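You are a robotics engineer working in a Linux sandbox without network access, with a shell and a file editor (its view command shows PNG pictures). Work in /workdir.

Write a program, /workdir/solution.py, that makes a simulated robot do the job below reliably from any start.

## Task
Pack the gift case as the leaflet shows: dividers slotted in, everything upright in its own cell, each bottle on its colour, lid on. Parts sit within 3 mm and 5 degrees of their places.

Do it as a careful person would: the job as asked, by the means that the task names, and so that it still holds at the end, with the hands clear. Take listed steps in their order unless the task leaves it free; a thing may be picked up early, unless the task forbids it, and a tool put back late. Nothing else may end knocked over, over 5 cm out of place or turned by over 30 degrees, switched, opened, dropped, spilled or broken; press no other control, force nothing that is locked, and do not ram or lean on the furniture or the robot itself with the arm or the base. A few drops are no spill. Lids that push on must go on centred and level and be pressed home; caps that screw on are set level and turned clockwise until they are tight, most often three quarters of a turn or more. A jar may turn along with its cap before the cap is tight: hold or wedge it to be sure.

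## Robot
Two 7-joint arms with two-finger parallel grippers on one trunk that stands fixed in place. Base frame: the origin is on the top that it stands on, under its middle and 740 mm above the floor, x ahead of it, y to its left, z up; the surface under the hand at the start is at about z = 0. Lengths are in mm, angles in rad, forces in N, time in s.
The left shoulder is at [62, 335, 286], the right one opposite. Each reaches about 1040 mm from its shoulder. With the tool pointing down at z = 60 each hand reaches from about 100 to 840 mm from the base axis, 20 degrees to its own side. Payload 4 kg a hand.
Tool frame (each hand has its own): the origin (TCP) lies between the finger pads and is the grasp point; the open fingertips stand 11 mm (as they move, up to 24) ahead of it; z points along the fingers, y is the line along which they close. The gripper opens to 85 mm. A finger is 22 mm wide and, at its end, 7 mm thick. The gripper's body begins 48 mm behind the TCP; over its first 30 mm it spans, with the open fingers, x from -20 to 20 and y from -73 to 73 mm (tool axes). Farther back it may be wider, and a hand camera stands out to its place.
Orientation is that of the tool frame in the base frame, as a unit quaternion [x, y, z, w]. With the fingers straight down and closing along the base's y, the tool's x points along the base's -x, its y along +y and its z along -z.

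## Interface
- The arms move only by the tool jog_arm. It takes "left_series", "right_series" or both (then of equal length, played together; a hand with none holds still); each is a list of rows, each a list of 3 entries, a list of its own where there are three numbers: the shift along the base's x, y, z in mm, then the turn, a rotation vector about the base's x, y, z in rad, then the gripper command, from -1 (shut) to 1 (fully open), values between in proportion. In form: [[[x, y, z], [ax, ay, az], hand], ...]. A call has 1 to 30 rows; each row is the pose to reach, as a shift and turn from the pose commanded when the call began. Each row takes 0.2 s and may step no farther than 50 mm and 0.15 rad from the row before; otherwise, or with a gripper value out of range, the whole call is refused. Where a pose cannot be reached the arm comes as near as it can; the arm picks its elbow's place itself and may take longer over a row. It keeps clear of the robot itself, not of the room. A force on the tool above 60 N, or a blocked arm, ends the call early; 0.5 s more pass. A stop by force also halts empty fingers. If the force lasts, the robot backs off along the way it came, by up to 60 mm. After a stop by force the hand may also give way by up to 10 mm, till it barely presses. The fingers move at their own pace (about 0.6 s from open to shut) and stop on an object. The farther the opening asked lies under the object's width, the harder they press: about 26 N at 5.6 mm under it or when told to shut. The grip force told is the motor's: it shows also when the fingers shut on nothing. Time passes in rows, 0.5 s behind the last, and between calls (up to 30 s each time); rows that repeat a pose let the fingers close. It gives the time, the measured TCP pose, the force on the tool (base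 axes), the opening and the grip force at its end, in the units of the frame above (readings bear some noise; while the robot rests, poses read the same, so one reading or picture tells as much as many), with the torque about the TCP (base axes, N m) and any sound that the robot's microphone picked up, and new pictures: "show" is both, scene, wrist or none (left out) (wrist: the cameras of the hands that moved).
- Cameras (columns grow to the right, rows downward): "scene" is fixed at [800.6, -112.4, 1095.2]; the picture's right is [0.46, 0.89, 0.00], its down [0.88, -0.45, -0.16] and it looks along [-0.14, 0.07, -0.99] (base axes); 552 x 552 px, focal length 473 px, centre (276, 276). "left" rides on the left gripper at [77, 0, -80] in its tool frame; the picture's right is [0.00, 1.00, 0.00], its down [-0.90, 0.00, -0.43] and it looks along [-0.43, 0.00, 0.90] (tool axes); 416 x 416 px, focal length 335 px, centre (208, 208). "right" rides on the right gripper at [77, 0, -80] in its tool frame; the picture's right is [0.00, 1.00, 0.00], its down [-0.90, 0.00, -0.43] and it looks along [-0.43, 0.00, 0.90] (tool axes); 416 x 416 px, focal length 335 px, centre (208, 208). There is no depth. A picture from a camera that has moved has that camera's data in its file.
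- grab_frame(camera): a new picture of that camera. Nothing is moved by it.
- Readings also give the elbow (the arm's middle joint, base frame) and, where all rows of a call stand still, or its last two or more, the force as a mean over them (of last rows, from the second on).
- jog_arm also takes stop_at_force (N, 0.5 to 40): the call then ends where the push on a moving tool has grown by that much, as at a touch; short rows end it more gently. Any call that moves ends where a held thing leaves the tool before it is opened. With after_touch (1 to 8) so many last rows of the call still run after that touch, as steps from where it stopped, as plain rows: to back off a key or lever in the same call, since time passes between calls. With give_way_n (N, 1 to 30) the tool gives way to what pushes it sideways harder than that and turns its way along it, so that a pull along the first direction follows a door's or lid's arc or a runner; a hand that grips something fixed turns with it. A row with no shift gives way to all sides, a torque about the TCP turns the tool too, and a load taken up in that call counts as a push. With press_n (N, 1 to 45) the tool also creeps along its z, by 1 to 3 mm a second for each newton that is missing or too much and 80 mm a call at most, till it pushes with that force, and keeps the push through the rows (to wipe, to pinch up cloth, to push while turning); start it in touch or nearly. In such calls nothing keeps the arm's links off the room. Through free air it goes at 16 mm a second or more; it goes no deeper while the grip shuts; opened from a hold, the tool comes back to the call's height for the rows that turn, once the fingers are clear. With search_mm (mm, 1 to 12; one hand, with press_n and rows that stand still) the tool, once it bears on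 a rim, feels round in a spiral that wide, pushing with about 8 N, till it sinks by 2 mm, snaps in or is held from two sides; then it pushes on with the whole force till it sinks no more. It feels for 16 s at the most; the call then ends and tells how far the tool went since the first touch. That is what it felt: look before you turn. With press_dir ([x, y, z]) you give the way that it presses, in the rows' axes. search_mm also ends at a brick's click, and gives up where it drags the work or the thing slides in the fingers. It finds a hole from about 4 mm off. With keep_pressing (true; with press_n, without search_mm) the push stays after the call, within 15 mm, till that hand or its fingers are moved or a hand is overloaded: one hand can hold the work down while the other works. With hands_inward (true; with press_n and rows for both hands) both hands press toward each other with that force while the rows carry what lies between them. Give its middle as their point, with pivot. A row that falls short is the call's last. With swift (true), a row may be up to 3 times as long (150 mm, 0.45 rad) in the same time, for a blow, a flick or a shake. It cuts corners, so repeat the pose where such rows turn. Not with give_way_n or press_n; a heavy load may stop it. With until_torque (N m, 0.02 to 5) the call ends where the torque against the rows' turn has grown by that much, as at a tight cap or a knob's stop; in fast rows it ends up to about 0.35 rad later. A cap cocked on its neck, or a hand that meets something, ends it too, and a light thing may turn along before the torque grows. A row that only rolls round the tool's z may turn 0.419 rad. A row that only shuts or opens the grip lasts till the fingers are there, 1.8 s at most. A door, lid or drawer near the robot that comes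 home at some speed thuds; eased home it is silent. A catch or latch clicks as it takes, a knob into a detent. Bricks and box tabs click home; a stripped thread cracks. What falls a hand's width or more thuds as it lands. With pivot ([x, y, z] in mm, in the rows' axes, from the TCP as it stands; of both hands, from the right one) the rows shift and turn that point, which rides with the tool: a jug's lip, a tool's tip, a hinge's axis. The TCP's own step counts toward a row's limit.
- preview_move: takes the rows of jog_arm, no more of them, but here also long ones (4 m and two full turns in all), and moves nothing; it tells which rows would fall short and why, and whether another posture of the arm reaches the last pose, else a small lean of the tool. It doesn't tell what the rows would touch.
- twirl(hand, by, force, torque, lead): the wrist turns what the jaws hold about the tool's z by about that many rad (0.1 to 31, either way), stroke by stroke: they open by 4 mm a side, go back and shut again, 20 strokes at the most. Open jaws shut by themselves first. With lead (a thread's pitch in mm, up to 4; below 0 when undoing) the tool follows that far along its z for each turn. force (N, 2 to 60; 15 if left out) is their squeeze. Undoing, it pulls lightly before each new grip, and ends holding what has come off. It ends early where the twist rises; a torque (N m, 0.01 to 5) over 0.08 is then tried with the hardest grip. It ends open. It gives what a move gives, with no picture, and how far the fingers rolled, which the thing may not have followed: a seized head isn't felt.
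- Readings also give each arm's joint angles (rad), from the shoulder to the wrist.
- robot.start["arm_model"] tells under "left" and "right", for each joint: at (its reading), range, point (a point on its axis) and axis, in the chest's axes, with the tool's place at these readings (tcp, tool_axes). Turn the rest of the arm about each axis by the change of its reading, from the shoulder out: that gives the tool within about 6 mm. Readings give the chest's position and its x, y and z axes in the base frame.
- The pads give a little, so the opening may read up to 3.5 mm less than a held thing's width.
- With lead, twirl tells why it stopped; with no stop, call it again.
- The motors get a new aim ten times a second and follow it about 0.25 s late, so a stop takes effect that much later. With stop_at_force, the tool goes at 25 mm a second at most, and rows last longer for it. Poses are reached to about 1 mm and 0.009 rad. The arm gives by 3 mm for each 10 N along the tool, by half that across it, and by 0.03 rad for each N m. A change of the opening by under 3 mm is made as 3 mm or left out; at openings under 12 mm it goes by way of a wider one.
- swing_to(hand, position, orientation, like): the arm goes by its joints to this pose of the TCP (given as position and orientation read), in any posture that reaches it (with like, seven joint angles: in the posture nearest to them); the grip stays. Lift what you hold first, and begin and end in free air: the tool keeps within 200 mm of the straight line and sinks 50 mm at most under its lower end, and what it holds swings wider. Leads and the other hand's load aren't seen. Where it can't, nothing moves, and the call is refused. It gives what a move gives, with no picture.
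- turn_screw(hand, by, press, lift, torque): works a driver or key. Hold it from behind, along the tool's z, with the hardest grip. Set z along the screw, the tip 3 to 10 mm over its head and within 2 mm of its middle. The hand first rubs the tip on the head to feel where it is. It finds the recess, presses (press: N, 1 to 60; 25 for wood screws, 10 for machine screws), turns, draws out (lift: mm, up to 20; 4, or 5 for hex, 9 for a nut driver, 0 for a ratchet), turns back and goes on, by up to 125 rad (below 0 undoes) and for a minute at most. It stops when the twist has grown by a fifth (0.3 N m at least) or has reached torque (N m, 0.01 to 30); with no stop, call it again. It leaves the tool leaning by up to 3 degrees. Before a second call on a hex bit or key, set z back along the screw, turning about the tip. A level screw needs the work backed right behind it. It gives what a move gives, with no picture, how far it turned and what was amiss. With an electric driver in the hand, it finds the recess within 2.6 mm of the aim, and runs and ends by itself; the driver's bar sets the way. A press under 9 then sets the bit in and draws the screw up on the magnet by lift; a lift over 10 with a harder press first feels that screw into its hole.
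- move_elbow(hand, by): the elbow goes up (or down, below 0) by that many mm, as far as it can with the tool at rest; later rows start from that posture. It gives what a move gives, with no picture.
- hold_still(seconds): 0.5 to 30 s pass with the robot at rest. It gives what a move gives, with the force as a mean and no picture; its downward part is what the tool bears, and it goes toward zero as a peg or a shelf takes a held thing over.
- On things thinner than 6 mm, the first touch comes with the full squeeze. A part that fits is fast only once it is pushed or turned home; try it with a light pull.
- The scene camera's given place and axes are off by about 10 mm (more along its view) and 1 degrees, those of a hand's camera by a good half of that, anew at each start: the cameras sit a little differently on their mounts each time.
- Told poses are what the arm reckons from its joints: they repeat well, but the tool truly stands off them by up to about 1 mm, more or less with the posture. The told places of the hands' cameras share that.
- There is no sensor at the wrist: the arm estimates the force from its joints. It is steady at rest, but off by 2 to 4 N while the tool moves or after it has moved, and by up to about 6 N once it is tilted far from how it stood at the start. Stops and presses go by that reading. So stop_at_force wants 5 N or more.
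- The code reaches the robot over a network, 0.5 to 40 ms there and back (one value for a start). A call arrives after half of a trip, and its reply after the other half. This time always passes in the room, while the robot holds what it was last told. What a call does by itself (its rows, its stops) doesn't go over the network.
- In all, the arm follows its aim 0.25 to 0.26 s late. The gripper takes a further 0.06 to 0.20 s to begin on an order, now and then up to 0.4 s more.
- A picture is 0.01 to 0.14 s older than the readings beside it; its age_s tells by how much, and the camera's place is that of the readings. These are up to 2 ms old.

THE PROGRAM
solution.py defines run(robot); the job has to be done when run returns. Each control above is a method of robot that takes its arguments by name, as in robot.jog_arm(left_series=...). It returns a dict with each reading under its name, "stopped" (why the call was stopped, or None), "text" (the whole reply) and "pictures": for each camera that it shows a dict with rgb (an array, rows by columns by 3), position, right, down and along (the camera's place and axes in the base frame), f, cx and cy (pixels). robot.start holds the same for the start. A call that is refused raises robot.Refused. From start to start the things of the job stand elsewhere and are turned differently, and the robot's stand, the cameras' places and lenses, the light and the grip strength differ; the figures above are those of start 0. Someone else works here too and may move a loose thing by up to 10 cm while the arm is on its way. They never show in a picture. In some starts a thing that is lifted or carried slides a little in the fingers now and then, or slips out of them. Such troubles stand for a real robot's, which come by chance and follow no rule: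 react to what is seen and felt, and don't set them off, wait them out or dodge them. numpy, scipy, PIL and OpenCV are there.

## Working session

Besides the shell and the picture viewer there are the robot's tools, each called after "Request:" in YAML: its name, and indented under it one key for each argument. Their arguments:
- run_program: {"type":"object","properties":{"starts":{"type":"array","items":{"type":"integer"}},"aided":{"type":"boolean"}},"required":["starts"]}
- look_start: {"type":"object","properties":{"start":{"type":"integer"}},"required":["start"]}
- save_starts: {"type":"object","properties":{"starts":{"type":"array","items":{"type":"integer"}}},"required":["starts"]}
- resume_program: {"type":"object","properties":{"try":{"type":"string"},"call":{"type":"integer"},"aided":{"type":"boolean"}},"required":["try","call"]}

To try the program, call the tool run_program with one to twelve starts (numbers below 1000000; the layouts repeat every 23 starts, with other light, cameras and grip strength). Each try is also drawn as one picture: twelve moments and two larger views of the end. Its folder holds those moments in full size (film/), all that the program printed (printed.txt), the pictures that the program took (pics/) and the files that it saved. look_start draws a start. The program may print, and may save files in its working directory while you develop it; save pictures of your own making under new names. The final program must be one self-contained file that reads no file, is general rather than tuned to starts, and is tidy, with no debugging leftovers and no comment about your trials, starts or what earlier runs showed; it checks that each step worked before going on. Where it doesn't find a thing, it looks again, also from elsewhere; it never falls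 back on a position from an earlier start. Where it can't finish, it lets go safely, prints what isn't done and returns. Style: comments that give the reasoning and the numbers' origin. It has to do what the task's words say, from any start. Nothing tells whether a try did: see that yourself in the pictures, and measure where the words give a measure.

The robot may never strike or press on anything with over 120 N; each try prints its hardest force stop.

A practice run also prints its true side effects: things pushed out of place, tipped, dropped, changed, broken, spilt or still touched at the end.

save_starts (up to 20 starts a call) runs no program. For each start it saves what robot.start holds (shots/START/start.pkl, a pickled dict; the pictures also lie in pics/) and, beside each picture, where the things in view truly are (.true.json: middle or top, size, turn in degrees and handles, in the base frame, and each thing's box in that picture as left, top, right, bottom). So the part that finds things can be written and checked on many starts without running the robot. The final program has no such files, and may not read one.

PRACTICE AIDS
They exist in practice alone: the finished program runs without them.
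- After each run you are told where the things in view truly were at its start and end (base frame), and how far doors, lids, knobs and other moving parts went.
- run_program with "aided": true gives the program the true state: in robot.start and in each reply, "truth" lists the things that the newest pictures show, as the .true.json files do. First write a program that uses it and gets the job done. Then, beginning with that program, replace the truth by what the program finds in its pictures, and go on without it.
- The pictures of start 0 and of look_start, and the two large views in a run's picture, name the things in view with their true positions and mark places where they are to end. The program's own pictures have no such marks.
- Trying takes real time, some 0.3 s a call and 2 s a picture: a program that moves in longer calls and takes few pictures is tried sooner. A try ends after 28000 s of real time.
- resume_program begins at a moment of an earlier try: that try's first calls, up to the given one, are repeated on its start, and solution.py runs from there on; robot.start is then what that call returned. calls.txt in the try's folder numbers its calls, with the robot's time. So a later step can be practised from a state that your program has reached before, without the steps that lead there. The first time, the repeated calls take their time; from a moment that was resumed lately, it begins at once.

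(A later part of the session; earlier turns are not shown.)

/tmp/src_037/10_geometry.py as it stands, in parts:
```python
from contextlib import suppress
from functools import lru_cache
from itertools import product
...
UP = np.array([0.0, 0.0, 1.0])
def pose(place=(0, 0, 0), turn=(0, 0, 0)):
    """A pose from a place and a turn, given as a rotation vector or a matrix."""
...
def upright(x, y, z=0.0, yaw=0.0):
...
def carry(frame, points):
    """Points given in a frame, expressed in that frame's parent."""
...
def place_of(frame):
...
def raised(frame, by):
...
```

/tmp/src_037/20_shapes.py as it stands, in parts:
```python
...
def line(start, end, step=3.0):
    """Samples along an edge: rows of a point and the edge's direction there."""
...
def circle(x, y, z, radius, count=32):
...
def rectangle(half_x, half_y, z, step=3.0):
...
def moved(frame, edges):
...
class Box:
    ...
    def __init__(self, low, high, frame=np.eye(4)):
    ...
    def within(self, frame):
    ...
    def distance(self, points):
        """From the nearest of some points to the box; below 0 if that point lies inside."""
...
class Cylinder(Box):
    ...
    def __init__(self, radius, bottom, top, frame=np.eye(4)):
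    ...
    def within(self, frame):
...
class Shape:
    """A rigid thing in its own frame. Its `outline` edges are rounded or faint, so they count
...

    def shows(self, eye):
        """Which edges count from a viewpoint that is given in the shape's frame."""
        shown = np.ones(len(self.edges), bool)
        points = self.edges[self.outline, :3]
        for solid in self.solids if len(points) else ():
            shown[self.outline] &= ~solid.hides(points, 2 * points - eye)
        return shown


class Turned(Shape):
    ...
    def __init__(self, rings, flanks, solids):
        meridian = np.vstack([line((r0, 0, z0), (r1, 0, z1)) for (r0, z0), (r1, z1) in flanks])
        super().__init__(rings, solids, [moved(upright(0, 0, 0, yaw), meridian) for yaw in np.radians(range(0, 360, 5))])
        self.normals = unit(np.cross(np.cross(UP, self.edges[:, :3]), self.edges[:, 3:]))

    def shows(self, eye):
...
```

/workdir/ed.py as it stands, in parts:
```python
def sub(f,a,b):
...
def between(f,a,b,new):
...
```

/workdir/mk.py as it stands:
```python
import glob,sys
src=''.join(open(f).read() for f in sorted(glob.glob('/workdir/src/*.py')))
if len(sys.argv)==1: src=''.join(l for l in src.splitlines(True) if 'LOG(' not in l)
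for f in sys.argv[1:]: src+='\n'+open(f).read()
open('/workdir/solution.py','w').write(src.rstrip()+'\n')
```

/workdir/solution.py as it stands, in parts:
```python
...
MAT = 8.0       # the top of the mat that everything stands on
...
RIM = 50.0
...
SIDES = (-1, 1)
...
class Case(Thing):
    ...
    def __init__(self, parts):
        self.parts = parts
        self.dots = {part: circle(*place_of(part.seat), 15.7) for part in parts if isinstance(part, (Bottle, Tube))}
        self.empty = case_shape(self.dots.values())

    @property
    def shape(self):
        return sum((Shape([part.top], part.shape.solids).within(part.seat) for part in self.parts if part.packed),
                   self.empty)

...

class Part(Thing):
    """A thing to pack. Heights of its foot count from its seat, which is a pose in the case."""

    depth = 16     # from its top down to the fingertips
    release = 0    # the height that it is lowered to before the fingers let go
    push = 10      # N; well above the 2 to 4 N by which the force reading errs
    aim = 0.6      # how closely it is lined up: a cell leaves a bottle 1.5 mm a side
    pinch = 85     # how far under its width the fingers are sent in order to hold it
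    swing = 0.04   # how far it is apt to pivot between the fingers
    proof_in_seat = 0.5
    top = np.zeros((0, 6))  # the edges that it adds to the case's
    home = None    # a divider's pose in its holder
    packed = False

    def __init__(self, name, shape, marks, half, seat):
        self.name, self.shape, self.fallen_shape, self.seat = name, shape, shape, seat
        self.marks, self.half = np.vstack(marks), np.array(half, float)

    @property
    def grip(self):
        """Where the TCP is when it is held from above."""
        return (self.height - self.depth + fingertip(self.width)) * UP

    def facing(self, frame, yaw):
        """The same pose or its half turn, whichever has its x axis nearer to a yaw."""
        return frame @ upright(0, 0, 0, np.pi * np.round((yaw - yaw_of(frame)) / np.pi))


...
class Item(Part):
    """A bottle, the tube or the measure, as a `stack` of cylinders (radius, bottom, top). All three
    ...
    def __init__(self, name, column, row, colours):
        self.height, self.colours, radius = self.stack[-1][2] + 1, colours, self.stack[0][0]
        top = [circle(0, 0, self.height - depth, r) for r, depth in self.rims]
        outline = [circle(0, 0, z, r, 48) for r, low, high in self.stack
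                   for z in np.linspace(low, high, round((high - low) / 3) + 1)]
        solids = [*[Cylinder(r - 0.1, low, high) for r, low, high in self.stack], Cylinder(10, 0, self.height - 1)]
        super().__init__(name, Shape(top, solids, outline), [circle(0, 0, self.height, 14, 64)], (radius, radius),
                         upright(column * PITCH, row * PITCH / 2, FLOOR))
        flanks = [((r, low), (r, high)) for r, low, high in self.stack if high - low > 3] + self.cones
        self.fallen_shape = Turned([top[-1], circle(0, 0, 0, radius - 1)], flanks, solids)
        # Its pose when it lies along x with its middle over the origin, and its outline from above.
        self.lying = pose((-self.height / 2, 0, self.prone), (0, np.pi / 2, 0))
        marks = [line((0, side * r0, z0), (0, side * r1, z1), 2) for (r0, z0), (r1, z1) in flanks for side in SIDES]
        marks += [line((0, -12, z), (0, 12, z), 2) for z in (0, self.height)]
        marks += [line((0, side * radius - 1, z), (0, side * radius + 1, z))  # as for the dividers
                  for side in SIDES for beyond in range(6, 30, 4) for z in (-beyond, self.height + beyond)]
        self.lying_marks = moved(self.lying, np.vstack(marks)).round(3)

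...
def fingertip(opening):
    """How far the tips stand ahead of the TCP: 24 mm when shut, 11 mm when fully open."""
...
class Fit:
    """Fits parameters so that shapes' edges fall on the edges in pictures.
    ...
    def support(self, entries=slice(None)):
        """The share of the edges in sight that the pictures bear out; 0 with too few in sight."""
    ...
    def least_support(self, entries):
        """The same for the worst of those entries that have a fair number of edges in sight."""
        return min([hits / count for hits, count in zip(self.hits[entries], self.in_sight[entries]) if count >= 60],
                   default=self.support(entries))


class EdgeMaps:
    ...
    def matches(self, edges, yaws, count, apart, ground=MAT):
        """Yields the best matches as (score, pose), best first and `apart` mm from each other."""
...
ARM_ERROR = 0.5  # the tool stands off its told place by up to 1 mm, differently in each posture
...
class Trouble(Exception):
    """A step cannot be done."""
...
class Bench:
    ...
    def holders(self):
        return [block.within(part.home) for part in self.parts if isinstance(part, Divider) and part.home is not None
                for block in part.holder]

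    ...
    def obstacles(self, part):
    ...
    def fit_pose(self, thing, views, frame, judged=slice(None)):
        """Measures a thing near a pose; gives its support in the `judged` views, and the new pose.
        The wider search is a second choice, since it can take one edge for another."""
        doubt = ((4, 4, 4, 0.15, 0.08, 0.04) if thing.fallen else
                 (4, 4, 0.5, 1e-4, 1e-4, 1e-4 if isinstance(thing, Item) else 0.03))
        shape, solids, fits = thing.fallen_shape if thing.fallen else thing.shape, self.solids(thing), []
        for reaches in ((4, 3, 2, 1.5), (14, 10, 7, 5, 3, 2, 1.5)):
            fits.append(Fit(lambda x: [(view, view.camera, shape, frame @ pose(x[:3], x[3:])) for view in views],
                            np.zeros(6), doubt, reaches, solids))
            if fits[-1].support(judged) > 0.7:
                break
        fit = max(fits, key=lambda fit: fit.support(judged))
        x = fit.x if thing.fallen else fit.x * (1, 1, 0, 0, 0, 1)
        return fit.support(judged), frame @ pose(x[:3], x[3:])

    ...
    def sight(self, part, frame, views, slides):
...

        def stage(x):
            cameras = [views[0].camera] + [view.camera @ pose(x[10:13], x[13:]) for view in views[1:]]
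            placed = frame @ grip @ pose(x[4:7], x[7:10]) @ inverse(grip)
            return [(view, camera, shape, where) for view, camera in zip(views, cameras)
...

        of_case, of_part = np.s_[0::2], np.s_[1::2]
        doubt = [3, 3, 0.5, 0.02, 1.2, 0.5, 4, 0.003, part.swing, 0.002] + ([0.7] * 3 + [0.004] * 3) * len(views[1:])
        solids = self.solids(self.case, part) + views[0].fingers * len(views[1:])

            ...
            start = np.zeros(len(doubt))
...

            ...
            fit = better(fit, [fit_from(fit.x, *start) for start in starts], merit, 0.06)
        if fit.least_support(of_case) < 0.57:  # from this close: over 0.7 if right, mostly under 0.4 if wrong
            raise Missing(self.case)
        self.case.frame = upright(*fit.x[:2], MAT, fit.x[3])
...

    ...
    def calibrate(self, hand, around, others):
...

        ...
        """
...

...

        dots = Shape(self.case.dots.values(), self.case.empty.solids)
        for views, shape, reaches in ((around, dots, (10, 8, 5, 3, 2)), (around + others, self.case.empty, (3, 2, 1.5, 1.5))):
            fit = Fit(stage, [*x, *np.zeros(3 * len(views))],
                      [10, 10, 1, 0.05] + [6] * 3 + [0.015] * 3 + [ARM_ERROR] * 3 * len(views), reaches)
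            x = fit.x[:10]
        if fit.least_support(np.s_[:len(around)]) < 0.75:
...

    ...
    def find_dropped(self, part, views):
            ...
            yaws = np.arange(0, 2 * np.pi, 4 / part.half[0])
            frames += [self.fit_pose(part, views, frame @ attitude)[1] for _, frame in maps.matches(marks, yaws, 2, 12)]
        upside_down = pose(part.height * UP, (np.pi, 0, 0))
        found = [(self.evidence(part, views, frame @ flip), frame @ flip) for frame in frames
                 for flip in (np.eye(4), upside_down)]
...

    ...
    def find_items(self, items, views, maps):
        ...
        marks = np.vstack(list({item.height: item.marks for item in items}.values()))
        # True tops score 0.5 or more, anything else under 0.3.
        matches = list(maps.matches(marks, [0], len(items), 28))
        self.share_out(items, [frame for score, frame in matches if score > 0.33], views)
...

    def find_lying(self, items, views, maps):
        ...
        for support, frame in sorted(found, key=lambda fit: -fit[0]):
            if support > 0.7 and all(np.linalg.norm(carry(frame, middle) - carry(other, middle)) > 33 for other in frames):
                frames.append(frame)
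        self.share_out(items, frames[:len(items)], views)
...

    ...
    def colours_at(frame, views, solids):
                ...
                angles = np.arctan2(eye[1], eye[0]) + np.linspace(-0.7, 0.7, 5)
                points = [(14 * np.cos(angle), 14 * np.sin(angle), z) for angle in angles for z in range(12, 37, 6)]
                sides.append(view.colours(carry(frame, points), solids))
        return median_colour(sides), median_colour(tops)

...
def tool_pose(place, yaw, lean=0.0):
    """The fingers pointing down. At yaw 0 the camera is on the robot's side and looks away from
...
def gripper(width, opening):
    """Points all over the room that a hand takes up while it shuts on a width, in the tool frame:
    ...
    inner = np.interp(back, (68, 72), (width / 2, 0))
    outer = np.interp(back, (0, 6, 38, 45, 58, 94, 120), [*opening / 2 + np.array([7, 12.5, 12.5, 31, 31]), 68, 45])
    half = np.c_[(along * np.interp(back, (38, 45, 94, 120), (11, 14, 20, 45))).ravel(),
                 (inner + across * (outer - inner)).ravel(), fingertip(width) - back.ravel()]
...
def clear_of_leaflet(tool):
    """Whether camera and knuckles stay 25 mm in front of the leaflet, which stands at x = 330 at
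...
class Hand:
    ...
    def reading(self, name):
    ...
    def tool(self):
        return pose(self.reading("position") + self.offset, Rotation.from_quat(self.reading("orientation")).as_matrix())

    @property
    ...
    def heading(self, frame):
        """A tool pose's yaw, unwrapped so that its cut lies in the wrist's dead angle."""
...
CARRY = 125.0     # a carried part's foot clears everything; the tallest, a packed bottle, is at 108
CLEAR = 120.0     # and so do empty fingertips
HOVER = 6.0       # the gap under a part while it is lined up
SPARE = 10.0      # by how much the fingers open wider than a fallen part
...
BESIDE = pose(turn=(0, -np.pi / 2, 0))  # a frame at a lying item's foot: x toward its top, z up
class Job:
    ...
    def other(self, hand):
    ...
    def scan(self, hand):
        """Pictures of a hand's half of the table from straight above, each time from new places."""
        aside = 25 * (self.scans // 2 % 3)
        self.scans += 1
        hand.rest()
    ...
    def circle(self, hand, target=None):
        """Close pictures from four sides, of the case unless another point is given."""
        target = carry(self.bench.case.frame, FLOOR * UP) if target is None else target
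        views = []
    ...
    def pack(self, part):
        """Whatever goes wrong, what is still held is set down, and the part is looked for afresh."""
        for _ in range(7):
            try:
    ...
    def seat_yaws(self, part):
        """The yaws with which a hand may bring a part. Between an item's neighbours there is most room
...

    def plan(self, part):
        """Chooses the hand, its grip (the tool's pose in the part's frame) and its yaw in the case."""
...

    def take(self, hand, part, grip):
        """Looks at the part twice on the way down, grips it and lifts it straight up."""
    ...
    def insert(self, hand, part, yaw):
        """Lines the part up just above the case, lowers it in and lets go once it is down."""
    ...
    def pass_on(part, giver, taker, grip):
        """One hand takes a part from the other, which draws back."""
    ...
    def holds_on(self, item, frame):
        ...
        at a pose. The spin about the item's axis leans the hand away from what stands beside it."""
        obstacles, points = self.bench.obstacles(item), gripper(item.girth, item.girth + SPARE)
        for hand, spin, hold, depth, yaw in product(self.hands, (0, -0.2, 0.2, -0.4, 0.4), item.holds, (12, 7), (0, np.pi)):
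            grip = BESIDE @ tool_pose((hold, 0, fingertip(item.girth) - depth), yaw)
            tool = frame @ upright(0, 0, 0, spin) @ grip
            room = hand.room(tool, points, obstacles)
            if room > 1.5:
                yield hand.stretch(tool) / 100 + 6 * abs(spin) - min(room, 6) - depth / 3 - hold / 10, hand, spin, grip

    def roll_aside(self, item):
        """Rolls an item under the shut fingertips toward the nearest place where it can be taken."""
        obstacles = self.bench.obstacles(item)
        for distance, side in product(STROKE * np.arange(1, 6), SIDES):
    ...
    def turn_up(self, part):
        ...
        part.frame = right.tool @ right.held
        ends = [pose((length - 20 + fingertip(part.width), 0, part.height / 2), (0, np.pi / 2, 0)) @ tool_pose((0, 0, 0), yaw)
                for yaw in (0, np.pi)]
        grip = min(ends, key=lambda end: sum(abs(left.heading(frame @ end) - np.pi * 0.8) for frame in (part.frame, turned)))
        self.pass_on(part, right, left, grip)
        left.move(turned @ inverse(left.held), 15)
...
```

```bash
cd /workdir; cat > /tmp/ed3.py <<'E'
import sys; sys.path.insert(0,'/workdir')
from ed import *
G='/workdir/src/10_geometry.py'; S='/workdir/src/20_shapes.py'
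sub(G,"from contextlib import suppress\n",'''"""Packs the gift case as its leaflet shows: dividers, measure, tube, bottles and lid.

The fits leave 0.5 to 1.5 mm, far less than the cameras' given places are good for. So the hand
cameras are calibrated on the case first, and each part is measured against the case in one and the
same picture while it hangs above its seat. Every step is checked by eye or by touch. A part that
has been moved or has slipped is searched for afresh, and picked up even if it has fallen over.
"""

from contextlib import suppress
''')
sub(S,'''        super().__init__(rings, solids, [moved(upright(0, 0, 0, yaw), meridian) for yaw in np.radians(range(0, 360, 5))])
''','''        outline = [moved(upright(0, 0, 0, yaw), meridian) for yaw in np.radians(range(0, 360, 5))]
        super().__init__(rings, solids, outline)
''')
sub(S,'''    def shows(self, eye):
        grazed''','''    def shows(self, eye):
        """Of the meridians, which lie 5 degrees apart, those that the line of sight grazes."""
        grazed''')
sub(P,'''        self.dots = {part: circle(*place_of(part.seat), 15.7) for part in parts if isinstance(part, (Bottle, Tube))}
''','''        self.dots = {part: circle(*place_of(part.seat), 15.7)
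                     for part in parts if isinstance(part, (Bottle, Tube))}
''')
between(P,"        return sum((Shape([part.top]","class Part(",'''        packed = [part for part in self.parts if part.packed]
        return sum((Shape([part.top], part.shape.solids).within(part.seat) for part in packed), self.empty)

    @property
    def marks(self):
        dots = [dot for part, dot in self.dots.items() if not part.packed]
        tops = [moved(part.seat, part.top) for part in self.parts if part.packed]
        return np.vstack([rectangle(114, 46.5, RIM, 2), *dots, *tops])


''')
sub(P,'''        marks = [line((0, side * r0, z0), (0, side * r1, z1), 2) for (r0, z0), (r1, z1) in flanks for side in SIDES]
''','''        marks = [line((0, side * r0, z0), (0, side * r1, z1), 2)
                 for (r0, z0), (r1, z1) in flanks for side in SIDES]
''')
sub(V,'''        return min([hits / count for hits, count in zip(self.hits[entries], self.in_sight[entries]) if count >= 60],
                   default=self.support(entries))''','''        shares = [hits / count for hits, count in zip(self.hits[entries], self.in_sight[entries]) if count >= 60]
        return min(shares, default=self.support(entries))''')
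sub(B,'''        return [block.within(part.home) for part in self.parts if isinstance(part, Divider) and part.home is not None
                for block in part.holder]''','''        return [block.within(part.home) for part in self.parts if part.home is not None for block in part.holder]''')
sub(B,'''        The wider search is a second choice, since it can take one edge for another."""
''','''        The wider search is a second choice, since it can take one edge for another. What stands
        upright can only have shifted and turned on the mat."""
''')
sub(B,'''        doubt = [3, 3, 0.5, 0.02, 1.2, 0.5, 4, 0.003, part.swing, 0.002] + ([0.7] * 3 + [0.004] * 3) * len(views[1:])
''','''        doubt = [3, 3, 0.5, 0.02,                        # the case's place and yaw
                 1.2, 0.5, 4, 0.003, part.swing, 0.002]  # the part's shift and turn about its grip
        doubt += ([0.7] * 3 + [0.004] * 3) * len(views[1:])
''')
sub(B,'''        if fit.least_support(of_case) < 0.57:  # from this close: over 0.7 if right, mostly under 0.4 if wrong
''','''        if fit.least_support(of_case) < 0.57:  # chance finds some 0.4 of the edges, the right pose over 0.7
''')
sub(B,'''        for views, shape, reaches in ((around, dots, (10, 8, 5, 3, 2)), (around + others, self.case.empty, (3, 2, 1.5, 1.5))):
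            fit = Fit(stage, [*x, *np.zeros(3 * len(views))],
                      [10, 10, 1, 0.05] + [6] * 3 + [0.015] * 3 + [ARM_ERROR] * 3 * len(views), reaches)
''','''        doubt = [10, 10, 1, 0.05] + [6] * 3 + [0.015] * 3  # the case; the mount, by the data sheet
        for views, shape, reaches in ((around, dots, (10, 8, 5, 3, 2)),
                                      (around + others, self.case.empty, (3, 2, 1.5, 1.5))):
            fit = Fit(stage, [*x, *np.zeros(3 * len(views))], doubt + [ARM_ERROR] * 3 * len(views), reaches)
''')
sub(B,'''            frames += [self.fit_pose(part, views, frame @ attitude)[1] for _, frame in maps.matches(marks, yaws, 2, 12)]
''','''            frames += [self.fit_pose(part, views, frame @ attitude)[1]
                       for _, frame in maps.matches(marks, yaws, 2, 12)]
''')
sub(B,'''            if support > 0.7 and all(np.linalg.norm(carry(frame, middle) - carry(other, middle)) > 33 for other in frames):
''','''            gaps = [np.linalg.norm(carry(frame, middle) - carry(other, middle)) for other in frames]
            if support > 0.7 and min(gaps, default=np.inf) > 33:  # two items cannot lie closer
''')
sub(B,"        # True tops score 0.5 or more, anything else under 0.3.\n","        # A whole circle scores 0.5 or more; stray edges touch under half of it.\n")
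sub(B,'''                points = [(14 * np.cos(angle), 14 * np.sin(angle), z) for angle in angles for z in range(12, 37, 6)]
''','''                points = [(14 * np.cos(angle), 14 * np.sin(angle), z)
                          for angle in angles for z in range(12, 37, 6)]
''')
sub(Hd,'''    outer = np.interp(back, (0, 6, 38, 45, 58, 94, 120), [*opening / 2 + np.array([7, 12.5, 12.5, 31, 31]), 68, 45])
''','''    finger = opening / 2 + np.array([7, 12.5, 12.5, 31, 31])
    outer = np.interp(back, (0, 6, 38, 45, 58, 94, 120), [*finger, 68, 45])
''')
sub(Hd,'''        return pose(self.reading("position") + self.offset, Rotation.from_quat(self.reading("orientation")).as_matrix())
''','''        axes = Rotation.from_quat(self.reading("orientation")).as_matrix()
        return pose(self.reading("position") + self.offset, axes)
''')
between(J,"    def plan(self, part):","    def take(",'''    def crowding(self, part, tool):
        """By how much the open fingers come nearer than 20 mm to other items' tops."""
        others = [place_of(self.bench.seat(other) if other.packed else other.frame) for other in self.bench.parts
                  if other is not part and isinstance(other, Item) and other.frame is not None]
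        tips = carry(tool, [(x, side * (part.opening / 2 + 12.5), 0) for x in (-11, 0, 11) for side in SIDES])
        gaps = [np.linalg.norm((tip - other)[:2]) - Item.width / 2 for tip in tips for other in others]
        return 20 - min([20, *gaps])

    def plan(self, part):
        """Chooses the hand, its grip (the tool's pose in the part's frame) and its yaw in the case.
        A lean of the hand extends its reach, but is the last resort."""
        case, seat, shelf = self.bench.case.frame, self.bench.seat(part), self.bench.shelf
        if isinstance(part, Item):
            grips = product(self.hands, (0, -0.1, 0.1, -0.2, 0.2), np.arange(24) * np.pi / 12)
        else:  # dividers and lid stand on the right
            grips = product([self.right], [0], (0, np.pi))
        options = []
        for hand, lean, yaw in grips:
            grip = tool_pose(part.grip, yaw, lean)
            at_part = part.frame @ grip
            if not (hand.reaches(at_part, raised(at_part, CARRY - MAT)) and clear_of_leaflet(at_part)
                    and shelf.distance(carry(at_part, gripper(part.width, part.opening))) > 0):
                continue
            awkward = abs(hand.sign * hand.heading(at_part) - np.pi / 2)
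            cost = self.crowding(part, at_part) / 3 + 20 * abs(lean) + 0.3 * awkward
            for seat_yaw in self.seat_yaws(part):
                at_case = tool_pose(place_of(seat) + part.grip + (CARRY - seat[2, 3]) * UP, seat_yaw, lean)
                if hand.reaches(at_case):
                    turn = abs(hand.heading(at_case) - hand.heading(at_part))
                    stretch = max(hand.stretch(at_part), hand.stretch(at_case))
                    # The camera sees most of the case from above its middle.
                    aside = np.linalg.norm((place_of(at_case @ hand.mount) - place_of(case))[:2])
                    options.append((cost + 0.3 * turn + stretch / 100 + aside / 50, hand, grip, seat_yaw))
        if not options:
            raise Trouble(f"the {part.name} is out of reach")
        return min(options, key=lambda option: option[0])[1:]

''')
between(J,"        obstacles, points = self.bench.obstacles(item), gripper","    def roll_aside(",'''        obstacles, points = self.bench.obstacles(item), gripper(item.girth, item.girth + SPARE)
        spins, depths = (0, -0.2, 0.2, -0.4, 0.4), (12, 7)  # the depth is the tips' under its axis
        for hand, spin, hold, depth, yaw in product(self.hands, spins, item.holds, depths, (0, np.pi)):
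            grip = BESIDE @ tool_pose((hold, 0, fingertip(item.girth) - depth), yaw)
            tool = frame @ upright(0, 0, 0, spin) @ grip
            room = hand.room(tool, points, obstacles)
            if room > 1.5:  # a deep, upright hold near its centre of mass is the safest
                cost = hand.stretch(tool) / 100 + 6 * abs(spin) - min(room, 6) - depth / 3 - hold / 10
                yield cost, hand, spin, grip

''')
between(J,"        ends = [pose((length - 20","        self.pass_on(part, right, left, grip)",'''        end = pose((length - 20 + fingertip(part.width), 0, part.height / 2), (0, np.pi / 2, 0))
        # Of the two ways round, the one that keeps the left wrist in the middle of its range.
        grip = min([end @ tool_pose((0, 0, 0), yaw) for yaw in (0, np.pi)], key=lambda grip: sum(
            abs(left.heading(frame @ grip) - np.pi * 0.8) for frame in (part.frame, turned)))
''')
sub(J,"            if room > 1.5:\n                tilt, skew","            if room > 1.5:  # a deep, upright hold on the middle of its top is the safest\n                tilt, skew")
sub(J,'''        """Pictures of a hand's half of the table from straight above, each time from new places."""
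''','''        """Pictures of a hand's half of the table from straight above, each time from new places.
        They are 400 mm wide and 140 apart, so every spot shows in several."""
''')
sub(J,'''        """Close pictures from four sides, of the case unless another point is given."""
''','''        """Close pictures from four sides, of the case unless another point is given. From 290 mm the
        case fills the picture, and at a slant of 0.36 rad the floor of a cell still shows."""
''')
sub(J,'''        """Whatever goes wrong, what is still held is set down, and the part is looked for afresh."""
        for _ in range(7):''','''        """Whatever goes wrong, what is still held is set down, and the part is looked for afresh."""
        for _ in range(TRIES):''')
sub(J,"HOVER = 6.0 ","TRIES = 7         # for each part; a slip or a move by someone else costs one\nHOVER = 6.0 ")
E
python /tmp/ed3.py; python mk.py; awk 'length>115{print FILENAME": "FNR": "length": "$0}' solution.py; python - <<'E'
import ast,builtins
src=open('/workdir/solution.py').read(); t=ast.parse(src)
# unused names check
names=[n.id for n in ast.walk(t) if isinstance(n,ast.Name) and isinstance(n.ctx,ast.Load)]+[n.attr for n in ast.walk(t) if isinstance(n,ast.Attribute) and isinstance(n.ctx,ast.Load)]
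for n in ast.walk(t):
    if isinstance(n,(ast.FunctionDef,ast.ClassDef)) and n.name not in names and not n.name.startswith('__'): print('unused def',n.name)
    if isinstance(n,ast.Name) and isinstance(n.ctx,ast.Store) and n.id not in names and n.id!='_': print('unused',n.id,n.lineno)
    if isinstance(n,ast.Attribute) and isinstance(n.ctx,ast.Store) and n.attr not in names: print('unused attr',n.attr,n.lineno)
    if isinstance(n,ast.FunctionDef):
        loads={m.id for m in ast.walk(n) if isinstance(m,ast.Name) and isinstance(m.ctx,ast.Load)}
        for m in ast.walk(n):
            if isinstance(m,ast.Name) and isinstance(m.ctx,ast.Store) and m.id not in loads and m.id!='_': print('local unused',n.name,m.id)
        for a in n.args.args:
            if a.arg not in loads and a.arg!='self': print('arg unused',n.name,a.arg)
E
```

```text
(no output)
```

```bash
cd /workdir; python mk.py devwrap.py; cp -r src /tmp/src_038
```

```text
(no output)
```

Request:
run_program:
  starts: [200,201,202,203,204,205,206,207,208,209,210,211]

```text
start 200: the program ran to its end; ended at 1170 s after 493 calls; force stops 0; side effects: none; picture: runs/038_start200/film.png
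truly, at the start (base frame, mm): long divider middle [560.0, -270.0, 36.0], turned 90.0 degrees; short divider middle [660.0, -335.0, 36.0], turned 90.0 degrees; short divider middle [660.0, -205.0, 36.0], turned 90.0 degrees; short divider middle [610.0, -335.0, 36.0], turned 90.0 degrees; short divider middle [610.0, -205.0, 36.0], turned 90.0 degrees; cherry gift bottle middle [520.0, 268.0, 55.0], turned -166.0 degrees; ginger gift bottle middle [621.0, -20.0, 55.0], turned -30.0 degrees; lemon gift bottle middle [450.0, 325.0, 55.0], turned 176.0 degrees; mint gift bottle middle [451.0, 442.0, 55.0], turned -52.0 degrees; vanilla gift bottle middle [545.0, 340.0, 55.0], turned 111.0 degrees; cinnamon gift bottle middle [693.0, 69.0, 55.0], turned 27.0 degrees; elderberry gift bottle middle [635.0, 270.0, 55.0], turned 56.0 degrees; lavender gift bottle middle [388.0, 66.0, 55.0], turned -27.0 degrees; recipe tube middle [566.0, 447.0, 53.0], turned -79.0 degrees; bar measure middle [690.0, 342.0, 51.0], turned -145.0 degrees; gift case lid middle [450.0, -270.0, 56.0], turned 90.0 degrees
truly, at the end (base frame, mm): gift case lid middle [526.0, 19.0, 84.0], turned -90.0 degrees; cheesecloth middle [270.0, -409.0, 28.0], its own corners [[286.0, -391.0, 9.0], [327.0, -301.0, 5.0], [294.0, -474.0, 30.0], [230.0, -557.0, 1.0]], 21% lying open
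The case is packed and closed.

start 201: the program ran to its end; ended at 1036 s after 469 calls; force stops 0; side effects: none; picture: runs/038_start201/film.png
truly, at the start (base frame, mm): long divider middle [560.0, -370.0, 36.0], turned 90.0 degrees; short divider middle [660.0, -435.0, 36.0], turned 90.0 degrees; short divider middle [660.0, -305.0, 36.0], turned 90.0 degrees; short divider middle [610.0, -435.0, 36.0], turned 90.0 degrees; short divider middle [610.0, -305.0, 36.0], turned 90.0 degrees; cherry gift bottle middle [498.0, 174.0, 55.0], turned 16.0 degrees; ginger gift bottle middle [639.0, -108.0, 55.0], turned -33.0 degrees; lemon gift bottle middle [389.0, 226.0, 55.0], turned 174.0 degrees; mint gift bottle middle [466.0, 339.0, 55.0], turned -45.0 degrees; vanilla gift bottle middle [669.0, 286.0, 55.0], turned 39.0 degrees; cinnamon gift bottle middle [678.0, -12.0, 55.0], turned 25.0 degrees; elderberry gift bottle middle [670.0, 179.0, 55.0], turned 100.0 degrees; lavender gift bottle middle [413.0, 59.0, 55.0], turned -83.0 degrees; recipe tube middle [578.0, 331.0, 53.0], turned 146.0 degrees; bar measure middle [605.0, 242.0, 51.0], turned 100.0 degrees; gift case lid middle [450.0, -370.0, 56.0], turned 90.0 degrees
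truly, at the end (base frame, mm): gift case lid middle [527.0, -80.0, 84.0], turned -90.0 degrees; tape dispenser middle [550.0, 550.0, 196.0], turned -90.0 degrees; cheesecloth middle [270.0, -509.0, 28.0], its own corners [[286.0, -491.0, 9.0], [327.0, -401.0, 5.0], [294.0, -574.0, 30.0], [230.0, -657.0, 1.0]], 21% lying open
The case is packed and closed.

start 202: the program ran to its end; ended at 2410 s after 1099 calls; force stops 0; side effects: none; picture: runs/038_start202/film.png
truly, at the start (base frame, mm): long divider middle [510.0, -170.0, 36.0], turned 90.0 degrees; short divider middle [610.0, -235.0, 36.0], turned 90.0 degrees; short divider middle [610.0, -105.0, 36.0], turned 90.0 degrees; short divider middle [560.0, -235.0, 36.0], turned 90.0 degrees; short divider middle [560.0, -105.0, 36.0], turned 90.0 degrees; cherry gift bottle middle [562.0, 379.0, 55.0], turned -136.0 degrees; ginger gift bottle middle [602.0, 232.0, 55.0], turned 157.0 degrees; lemon gift bottle middle [388.0, 520.0, 55.0], turned 106.0 degrees; mint gift bottle middle [628.0, 525.0, 55.0], turned 56.0 degrees; vanilla gift bottle middle [461.0, 473.0, 55.0], turned -3.0 degrees; cinnamon gift bottle middle [348.0, 107.0, 55.0], turned -135.0 degrees; elderberry gift bottle middle [565.0, 451.0, 55.0], turned 79.0 degrees; lavender gift bottle middle [335.0, 250.0, 55.0], turned -95.0 degrees; recipe tube middle [495.0, 540.0, 53.0], turned -87.0 degrees; bar measure middle [647.0, 401.0, 51.0], turned -75.0 degrees; gift case lid middle [400.0, -170.0, 56.0], turned 90.0 degrees
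truly, at the end (base frame, mm): long divider middle [475.0, 120.0, 42.0], turned -90.0 degrees; short divider middle [475.0, 52.0, 42.0], turned 0.0 degrees; short divider middle [475.0, 98.0, 42.0], turned 0.0 degrees; short divider middle [475.0, 143.0, 42.0], turned 0.0 degrees; short divider middle [475.0, 188.0, 42.0], turned 0.0 degrees; cherry gift bottle middle [452.0, 30.0, 61.0], turned -1.0 degrees; ginger gift bottle middle [452.0, 74.0, 61.0], turned -83.0 degrees; lemon gift bottle middle [452.0, 165.0, 61.0], turned 148.0 degrees; mint gift bottle middle [452.0, 210.0, 61.0], turned 86.0 degrees; vanilla gift bottle middle [461.0, 473.0, 55.0], turned -3.0 degrees; cinnamon gift bottle middle [348.0, 107.0, 55.0], turned -135.0 degrees; elderberry gift bottle middle [565.0, 451.0, 55.0], turned 79.0 degrees; lavender gift bottle middle [336.0, 249.0, 55.0], turned -92.0 degrees; recipe tube middle [452.0, 120.0, 59.0], turned -57.0 degrees; bar measure middle [497.0, 120.0, 57.0], turned -79.0 degrees; gift case lid middle [400.0, -170.0, 56.0], turned 90.0 degrees
Starting over with the short divider 1: it slipped out of the fingers.
Starting over with the yellow bottle: the yellow bottle is not where it was last seen.
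Starting over with the yellow bottle: it slipped out of the fingers.
Starting over with the yellow bottle: it slipped out of the fingers.
Starting over with the blue bottle: it slipped out of the fingers.
Starting over with the blue bottle: it slipped out of the fingers.
Starting over with the blue bottle: the blue bottle is not where it was last seen.
Starting over with the blue bottle: the blue bottle is not where it was last seen.
Starting over with the blue bottle: the blue bottle is not where it was last seen.
Starting over with the blue bottle: the blue bottle is not where it was last seen.
Starting over with the blue bottle: the blue bottle is not where it was last seen.
Stopped: the blue bottle could not be packed.
Not done: blue bottle, purple bottle, brown bottle, cream bottle, lid.

start 203: the program ran to its end; ended at 1010 s after 473 calls; force stops 0; side effects: none; picture: runs/038_start203/film.png
truly, at the start (base frame, mm): long divider middle [560.0, -270.0, 36.0], turned 90.0 degrees; short divider middle [660.0, -335.0, 36.0], turned 90.0 degrees; short divider middle [660.0, -205.0, 36.0], turned 90.0 degrees; short divider middle [610.0, -335.0, 36.0], turned 90.0 degrees; short divider middle [610.0, -205.0, 36.0], turned 90.0 degrees; cherry gift bottle middle [563.0, 270.0, 55.0], turned 50.0 degrees; ginger gift bottle middle [406.0, 201.0, 55.0], turned 77.0 degrees; lemon gift bottle middle [423.0, 329.0, 55.0], turned 49.0 degrees; mint gift bottle middle [688.0, 413.0, 55.0], turned 167.0 degrees; vanilla gift bottle middle [514.0, 383.0, 55.0], turned -54.0 degrees; cinnamon gift bottle middle [406.0, 66.0, 55.0], turned -145.0 degrees; elderberry gift bottle middle [653.0, 272.0, 55.0], turned -171.0 degrees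; lavender gift bottle middle [642.0, 21.0, 55.0], turned -97.0 degrees; recipe tube middle [578.0, 422.0, 53.0], turned 17.0 degrees; bar measure middle [635.0, 340.0, 51.0], turned 90.0 degrees; gift case lid middle [450.0, -270.0, 56.0], turned 90.0 degrees
truly, at the end (base frame, mm): gift case lid middle [525.0, 20.0, 84.0], turned 90.0 degrees; stapler arm middle [340.0, 659.0, 201.0], turned to -0.0 degrees (shut 0.0, open 9.0); tape dispenser middle [550.0, 650.0, 196.0], turned -90.0 degrees; cheesecloth middle [270.0, -409.0, 28.0], its own corners [[286.0, -390.0, 9.0], [327.0, -301.0, 5.0], [294.0, -473.0, 30.0], [230.0, -557.0, 1.0]], 21% lying open
truly, parts that move: stapler arm turns from 0 (shut) to 9 (open) degrees: -0 at the start, -0 to -0 on the way, -0 at the end
The case is packed and closed.

start 204: the program ran to its end; ended at 1198 s after 552 calls; force stops 0; side effects: none; picture: runs/038_start204/film.png
truly, at the start (base frame, mm): long divider middle [560.0, -270.0, 36.0], turned 90.0 degrees; short divider middle [660.0, -335.0, 36.0], turned 90.0 degrees; short divider middle [660.0, -205.0, 36.0], turned 90.0 degrees; short divider middle [610.0, -335.0, 36.0], turned 90.0 degrees; short divider middle [610.0, -205.0, 36.0], turned 90.0 degrees; cherry gift bottle middle [545.0, 270.0, 55.0], turned 100.0 degrees; ginger gift bottle middle [644.0, 41.0, 55.0], turned 149.0 degrees; lemon gift bottle middle [390.0, 289.0, 55.0], turned -111.0 degrees; mint gift bottle middle [504.0, 396.0, 55.0], turned 25.0 degrees; vanilla gift bottle middle [694.0, 381.0, 55.0], turned 11.0 degrees; cinnamon gift bottle middle [386.0, 45.0, 55.0], turned -151.0 degrees; elderberry gift bottle middle [671.0, 270.0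, 55.0], turned -42.0 degrees; lavender gift bottle middle [667.0, 141.0, 55.0], turned -111.0 degrees; recipe tube middle [573.0, 397.0, 53.0], turned -165.0 degrees; bar measure middle [635.0, 340.0, 51.0], turned 90.0 degrees; gift case lid middle [450.0, -270.0, 56.0], turned 90.0 degrees
truly, at the end (base frame, mm): gift case lid middle [525.0, 20.0, 84.0], turned -90.0 degrees; tape dispenser middle [550.0, 650.0, 196.0], turned -90.0 degrees; stapler middle [340.0, 660.0, 176.0], turned -100.0 degrees; cheesecloth middle [270.0, -409.0, 28.0], its own corners [[286.0, -391.0, 9.0], [327.0, -301.0, 5.0], [294.0, -474.0, 30.0], [230.0, -557.0, 1.0]], 21% lying open
Starting over with the orange bottle: it slipped out of the fingers.
The case is packed and closed.

start 205: the program ran to its end; ended at 1030 s after 495 calls; force stops 0; side effects: none; picture: runs/038_start205/film.png
truly, at the start (base frame, mm): long divider middle [560.0, -270.0, 36.0], turned 90.0 degrees; short divider middle [660.0, -335.0, 36.0], turned 90.0 degrees; short divider middle [660.0, -205.0, 36.0], turned 90.0 degrees; short divider middle [610.0, -335.0, 36.0], turned 90.0 degrees; short divider middle [610.0, -205.0, 36.0], turned 90.0 degrees; cherry gift bottle middle [570.0, 291.0, 55.0], turned -89.0 degrees; ginger gift bottle middle [652.0, 1.0, 55.0], turned 88.0 degrees; lemon gift bottle middle [396.0, 274.0, 55.0], turned 124.0 degrees; mint gift bottle middle [668.0, 420.0, 55.0], turned 36.0 degrees; vanilla gift bottle middle [481.0, 381.0, 55.0], turned 63.0 degrees; cinnamon gift bottle middle [573.0, 205.0, 55.0], turned 177.0 degrees; elderberry gift bottle middle [475.0, 291.0, 55.0], turned -39.0 degrees; lavender gift bottle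 middle [638.0, 107.0, 55.0], turned 145.0 degrees; recipe tube middle [469.0, 447.0, 53.0], turned 165.0 degrees; bar measure middle [595.0, 360.0, 51.0], turned 11.0 degrees; gift case lid middle [450.0, -270.0, 56.0], turned 90.0 degrees
truly, at the end (base frame, mm): gift case lid middle [526.0, 21.0, 84.0], turned -90.0 degrees; stapler arm middle [340.0, 658.0, 201.0], turned to -0.0 degrees (shut 0.0, open 9.0); tape dispenser middle [550.0, 650.0, 196.0], turned -90.0 degrees; stapler middle [340.0, 660.0, 176.0], turned -100.0 degrees; cheesecloth middle [270.0, -409.0, 28.0], its own corners [[286.0, -391.0, 9.0], [327.0, -301.0, 5.0], [294.0, -474.0, 30.0], [230.0, -557.0, 1.0]], 21% lying open
truly, parts that move: stapler arm turns from 0 (shut) to 9 (open) degrees: -0 at the start, -0 to -0 on the way, -0 at the end
The case is packed and closed.

start 206: the program ran to its end; ended at 1101 s after 489 calls; force stops 0; side effects: none; picture: runs/038_start206/film.png
truly, at the start (base frame, mm): long divider middle [510.0, -320.0, 36.0], turned 90.0 degrees; short divider middle [610.0, -385.0, 36.0], turned 90.0 degrees; short divider middle [610.0, -255.0, 36.0], turned 90.0 degrees; short divider middle [560.0, -385.0, 36.0], turned 90.0 degrees; short divider middle [560.0, -255.0, 36.0], turned 90.0 degrees; cherry gift bottle middle [495.0, 220.0, 55.0], turned 100.0 degrees; ginger gift bottle middle [360.0, 143.0, 55.0], turned 136.0 degrees; lemon gift bottle middle [330.0, 276.0, 55.0], turned -156.0 degrees; mint gift bottle middle [620.0, 382.0, 55.0], turned -89.0 degrees; vanilla gift bottle middle [544.0, 289.0, 55.0], turned 73.0 degrees; cinnamon gift bottle middle [593.0, 42.0, 55.0], turned 178.0 degrees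; elderberry gift bottle middle [585.0, 220.0, 55.0], turned 56.0 degrees; lavender gift bottle middle [368.0, 81.0, 55.0], turned 177.0 degrees; recipe tube middle [441.0, 376.0, 53.0], turned -59.0 degrees; bar measure middle [645.0, 309.0, 51.0], turned 90.0 degrees; gift case lid middle [400.0, -320.0, 56.0], turned 90.0 degrees
truly, at the end (base frame, mm): gift case lid middle [475.0, -30.0, 84.0], turned -90.0 degrees; tape dispenser middle [500.0, 600.0, 196.0], turned -90.0 degrees; cheesecloth middle [220.0, -459.0, 28.0], its own corners [[236.0, -440.0, 9.0], [277.0, -351.0, 5.0], [244.0, -523.0, 30.0], [180.0, -607.0, 1.0]], 21% lying open
The case is packed and closed.

start 207: the program ran to its end; ended at 1096 s after 484 calls; force stops 0; side effects: none; picture: runs/038_start207/film.png
truly, at the start (base frame, mm): long divider middle [560.0, -320.0, 36.0], turned 90.0 degrees; short divider middle [660.0, -385.0, 36.0], turned 90.0 degrees; short divider middle [660.0, -255.0, 36.0], turned 90.0 degrees; short divider middle [610.0, -385.0, 36.0], turned 90.0 degrees; short divider middle [610.0, -255.0, 36.0], turned 90.0 degrees; cherry gift bottle middle [558.0, 254.0, 55.0], turned 67.0 degrees; ginger gift bottle middle [429.0, -22.0, 55.0], turned 122.0 degrees; lemon gift bottle middle [448.0, 366.0, 55.0], turned -41.0 degrees; mint gift bottle middle [673.0, 348.0, 55.0], turned -170.0 degrees; vanilla gift bottle middle [528.0, 339.0, 55.0], turned -38.0 degrees; cinnamon gift bottle middle [646.0, 80.0, 55.0], turned -148.0 degrees; elderberry gift bottle middle [663.0, 236.0, 55.0], turned 177.0 degrees; lavender gift bottle middle [610.0, 156.0, 55.0], turned -48.0 degrees; recipe tube middle [608.0, 398.0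, 53.0], turned -91.0 degrees; bar measure middle [635.0, 290.0, 51.0], turned 90.0 degrees; gift case lid middle [450.0, -320.0, 56.0], turned 90.0 degrees
truly, at the end (base frame, mm): gift case lid middle [526.0, -29.0, 84.0], turned -90.0 degrees; stapler arm middle [340.0, 608.0, 201.0], turned to -0.0 degrees (shut 0.0, open 9.0); tape dispenser middle [550.0, 600.0, 196.0], turned -90.0 degrees; stapler middle [340.0, 610.0, 176.0], turned -100.0 degrees; cheesecloth middle [270.0, -459.0, 28.0], its own corners [[286.0, -441.0, 9.0], [327.0, -351.0, 5.0], [294.0, -524.0, 30.0], [230.0, -607.0, 1.0]], 21% lying open; marker pen middle [100.0, 610.0, 169.0], turned -170.0 degrees
truly, parts that move: stapler arm turns from 0 (shut) to 9 (open) degrees: -0 at the start, -0 to -0 on the way, -0 at the end
The case is packed and closed.

start 208: the program ran to its end; ended at 1036 s after 474 calls; force stops 0; side effects: none; picture: runs/038_start208/film.png
truly, at the start (base frame, mm): long divider middle [560.0, -270.0, 36.0], turned 90.0 degrees; short divider middle [660.0, -335.0, 36.0], turned 90.0 degrees; short divider middle [660.0, -205.0, 36.0], turned 90.0 degrees; short divider middle [610.0, -335.0, 36.0], turned 90.0 degrees; short divider middle [610.0, -205.0, 36.0], turned 90.0 degrees; cherry gift bottle middle [578.0, 276.0, 55.0], turned -100.0 degrees; ginger gift bottle middle [658.0, 118.0, 55.0], turned 145.0 degrees; lemon gift bottle middle [393.0, 270.0, 55.0], turned 61.0 degrees; mint gift bottle middle [696.0, 399.0, 55.0], turned 148.0 degrees; vanilla gift bottle middle [486.0, 341.0, 55.0], turned -103.0 degrees; cinnamon gift bottle middle [417.0, -23.0, 55.0], turned 14.0 degrees; elderberry gift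 bottle middle [697.0, 276.0, 55.0], turned 19.0 degrees; lavender gift bottle middle [396.0, 137.0, 55.0], turned -64.0 degrees; recipe tube middle [598.0, 408.0, 53.0], turned 174.0 degrees; bar measure middle [586.0, 338.0, 51.0], turned 152.0 degrees; gift case lid middle [450.0, -270.0, 56.0], turned 90.0 degrees
truly, at the end (base frame, mm): gift case lid middle [526.0, 20.0, 84.0], turned 90.0 degrees; stapler arm middle [340.0, 658.0, 201.0], turned to -0.0 degrees (shut 0.0, open 9.0); tape dispenser middle [550.0, 650.0, 196.0], turned -90.0 degrees; stapler middle [340.0, 660.0, 176.0], turned -100.0 degrees; cheesecloth middle [270.0, -409.0, 28.0], its own corners [[286.0, -391.0, 9.0], [327.0, -301.0, 5.0], [294.0, -474.0, 30.0], [230.0, -557.0, 1.0]], 21% lying open
truly, parts that move: stapler arm turns from 0 (shut) to 9 (open) degrees: -0 at the start, -0 to -0 on the way, -0 at the end
The case is packed and closed.

start 209: the program ran to its end; ended at 1035 s after 484 calls; force stops 0; side effects: none; picture: runs/038_start209/film.png
truly, at the start (base frame, mm): long divider middle [560.0, -270.0, 36.0], turned 90.0 degrees; short divider middle [660.0, -335.0, 36.0], turned 90.0 degrees; short divider middle [660.0, -205.0, 36.0], turned 90.0 degrees; short divider middle [610.0, -335.0, 36.0], turned 90.0 degrees; short divider middle [610.0, -205.0, 36.0], turned 90.0 degrees; cherry gift bottle middle [478.0, 344.0, 55.0], turned 42.0 degrees; ginger gift bottle middle [695.0, 128.0, 55.0], turned -148.0 degrees; lemon gift bottle middle [390.0, 291.0, 55.0], turned 140.0 degrees; mint gift bottle middle [550.0, 403.0, 55.0], turned -111.0 degrees; vanilla gift bottle middle [556.0, 299.0, 55.0], turned -41.0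 degrees; cinnamon gift bottle middle [384.0, 72.0, 55.0], turned 124.0 degrees; elderberry gift bottle middle [635.0, 270.0, 55.0], turned 56.0 degrees; lavender gift bottle middle [644.0, -4.0, 55.0], turned -55.0 degrees; recipe tube middle [437.0, 420.0, 53.0], turned -10.0 degrees; bar measure middle [699.0, 353.0, 51.0], turned 121.0 degrees; gift case lid middle [436.0, -288.0, 56.0], turned -97.0 degrees
truly, at the end (base frame, mm): gift case lid middle [526.0, 21.0, 84.0], turned 90.0 degrees; tape dispenser middle [550.0, 650.0, 196.0], turned -90.0 degrees; stapler middle [340.0, 660.0, 176.0], turned -100.0 degrees; cheesecloth middle [270.0, -409.0, 28.0], its own corners [[286.0, -390.0, 9.0], [327.0, -301.0, 5.0], [294.0, -473.0, 30.0], [230.0, -557.0, 1.0]], 21% lying open
The case is packed and closed.

start 210: the program ran to its end; ended at 1092 s after 478 calls; force stops 0; side effects: none; picture: runs/038_start210/film.png
truly, at the start (base frame, mm): long divider middle [560.0, -270.0, 36.0], turned 90.0 degrees; short divider middle [660.0, -335.0, 36.0], turned 90.0 degrees; short divider middle [660.0, -205.0, 36.0], turned 90.0 degrees; short divider middle [610.0, -335.0, 36.0], turned 90.0 degrees; short divider middle [610.0, -205.0, 36.0], turned 90.0 degrees; cherry gift bottle middle [698.0, 293.0, 55.0], turned 174.0 degrees; ginger gift bottle middle [386.0, 97.0, 55.0], turned 57.0 degrees; lemon gift bottle middle [384.0, 299.0, 55.0], turned -67.0 degrees; mint gift bottle middle [461.0, 444.0, 55.0], turned -58.0 degrees; vanilla gift bottle middle [553.0, 374.0, 55.0], turned 85.0 degrees; cinnamon gift bottle middle [517.0, 183.0, 55.0], turned -126.0 degrees; elderberry gift bottle middle [610.0, 266.0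, 55.0], turned 67.0 degrees; lavender gift bottle middle [412.0, -7.0, 55.0], turned 132.0 degrees; recipe tube middle [615.0, 409.0, 53.0], turned 20.0 degrees; bar measure middle [481.0, 338.0, 51.0], turned 147.0 degrees; gift case lid middle [450.0, -270.0, 56.0], turned 90.0 degrees
truly, at the end (base frame, mm): gift case lid middle [526.0, 20.0, 84.0], turned -90.0 degrees; tape dispenser middle [550.0, 650.0, 196.0], turned -90.0 degrees; cheesecloth middle [270.0, -409.0, 28.0], its own corners [[286.0, -391.0, 9.0], [327.0, -301.0, 5.0], [294.0, -474.0, 30.0], [230.0, -557.0, 1.0]], 21% lying open
The case is packed and closed.

start 211: the program ran to its end; ended at 1111 s after 531 calls; force stops 0; side effects: none; picture: runs/038_start211/film.png
truly, at the start (base frame, mm): long divider middle [560.0, -270.0, 36.0], turned 90.0 degrees; short divider middle [660.0, -335.0, 36.0], turned 90.0 degrees; short divider middle [660.0, -205.0, 36.0], turned 90.0 degrees; short divider middle [610.0, -335.0, 36.0], turned 90.0 degrees; short divider middle [610.0, -205.0, 36.0], turned 90.0 degrees; cherry gift bottle middle [545.0, 270.0, 55.0], turned 100.0 degrees; ginger gift bottle middle [628.0, 103.0, 55.0], turned 42.0 degrees; lemon gift bottle middle [403.0, 351.0, 55.0], turned 160.0 degrees; mint gift bottle middle [696.0, 429.0, 55.0], turned 19.0 degrees; vanilla gift bottle middle [493.0, 330.0, 55.0], turned 75.0 degrees; cinnamon gift bottle middle [656.0, 235.0, 55.0], turned -125.0 degrees; elderberry gift bottle middle [569.0, 327.0, 55.0], turned -175.0 degrees; lavender gift bottle middle [386.0, 52.0, 55.0], turned -147.0 degrees; recipe tube middle [611.0, 435.0, 53.0], turned -112.0 degrees; bar measure middle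 [636.0, 308.0, 51.0], turned -33.0 degrees; gift case lid middle [450.0, -270.0, 56.0], turned 90.0 degrees
truly, at the end (base frame, mm): gift case lid middle [526.0, 21.0, 84.0], turned -90.0 degrees; cheesecloth middle [270.0, -409.0, 28.0], its own corners [[286.0, -391.0, 9.0], [327.0, -301.0, 5.0], [294.0, -474.0, 30.0], [230.0, -557.0, 1.0]], 21% lying open
Starting over with the green bottle: it slipped out of the fingers.
The case is packed and closed.
```

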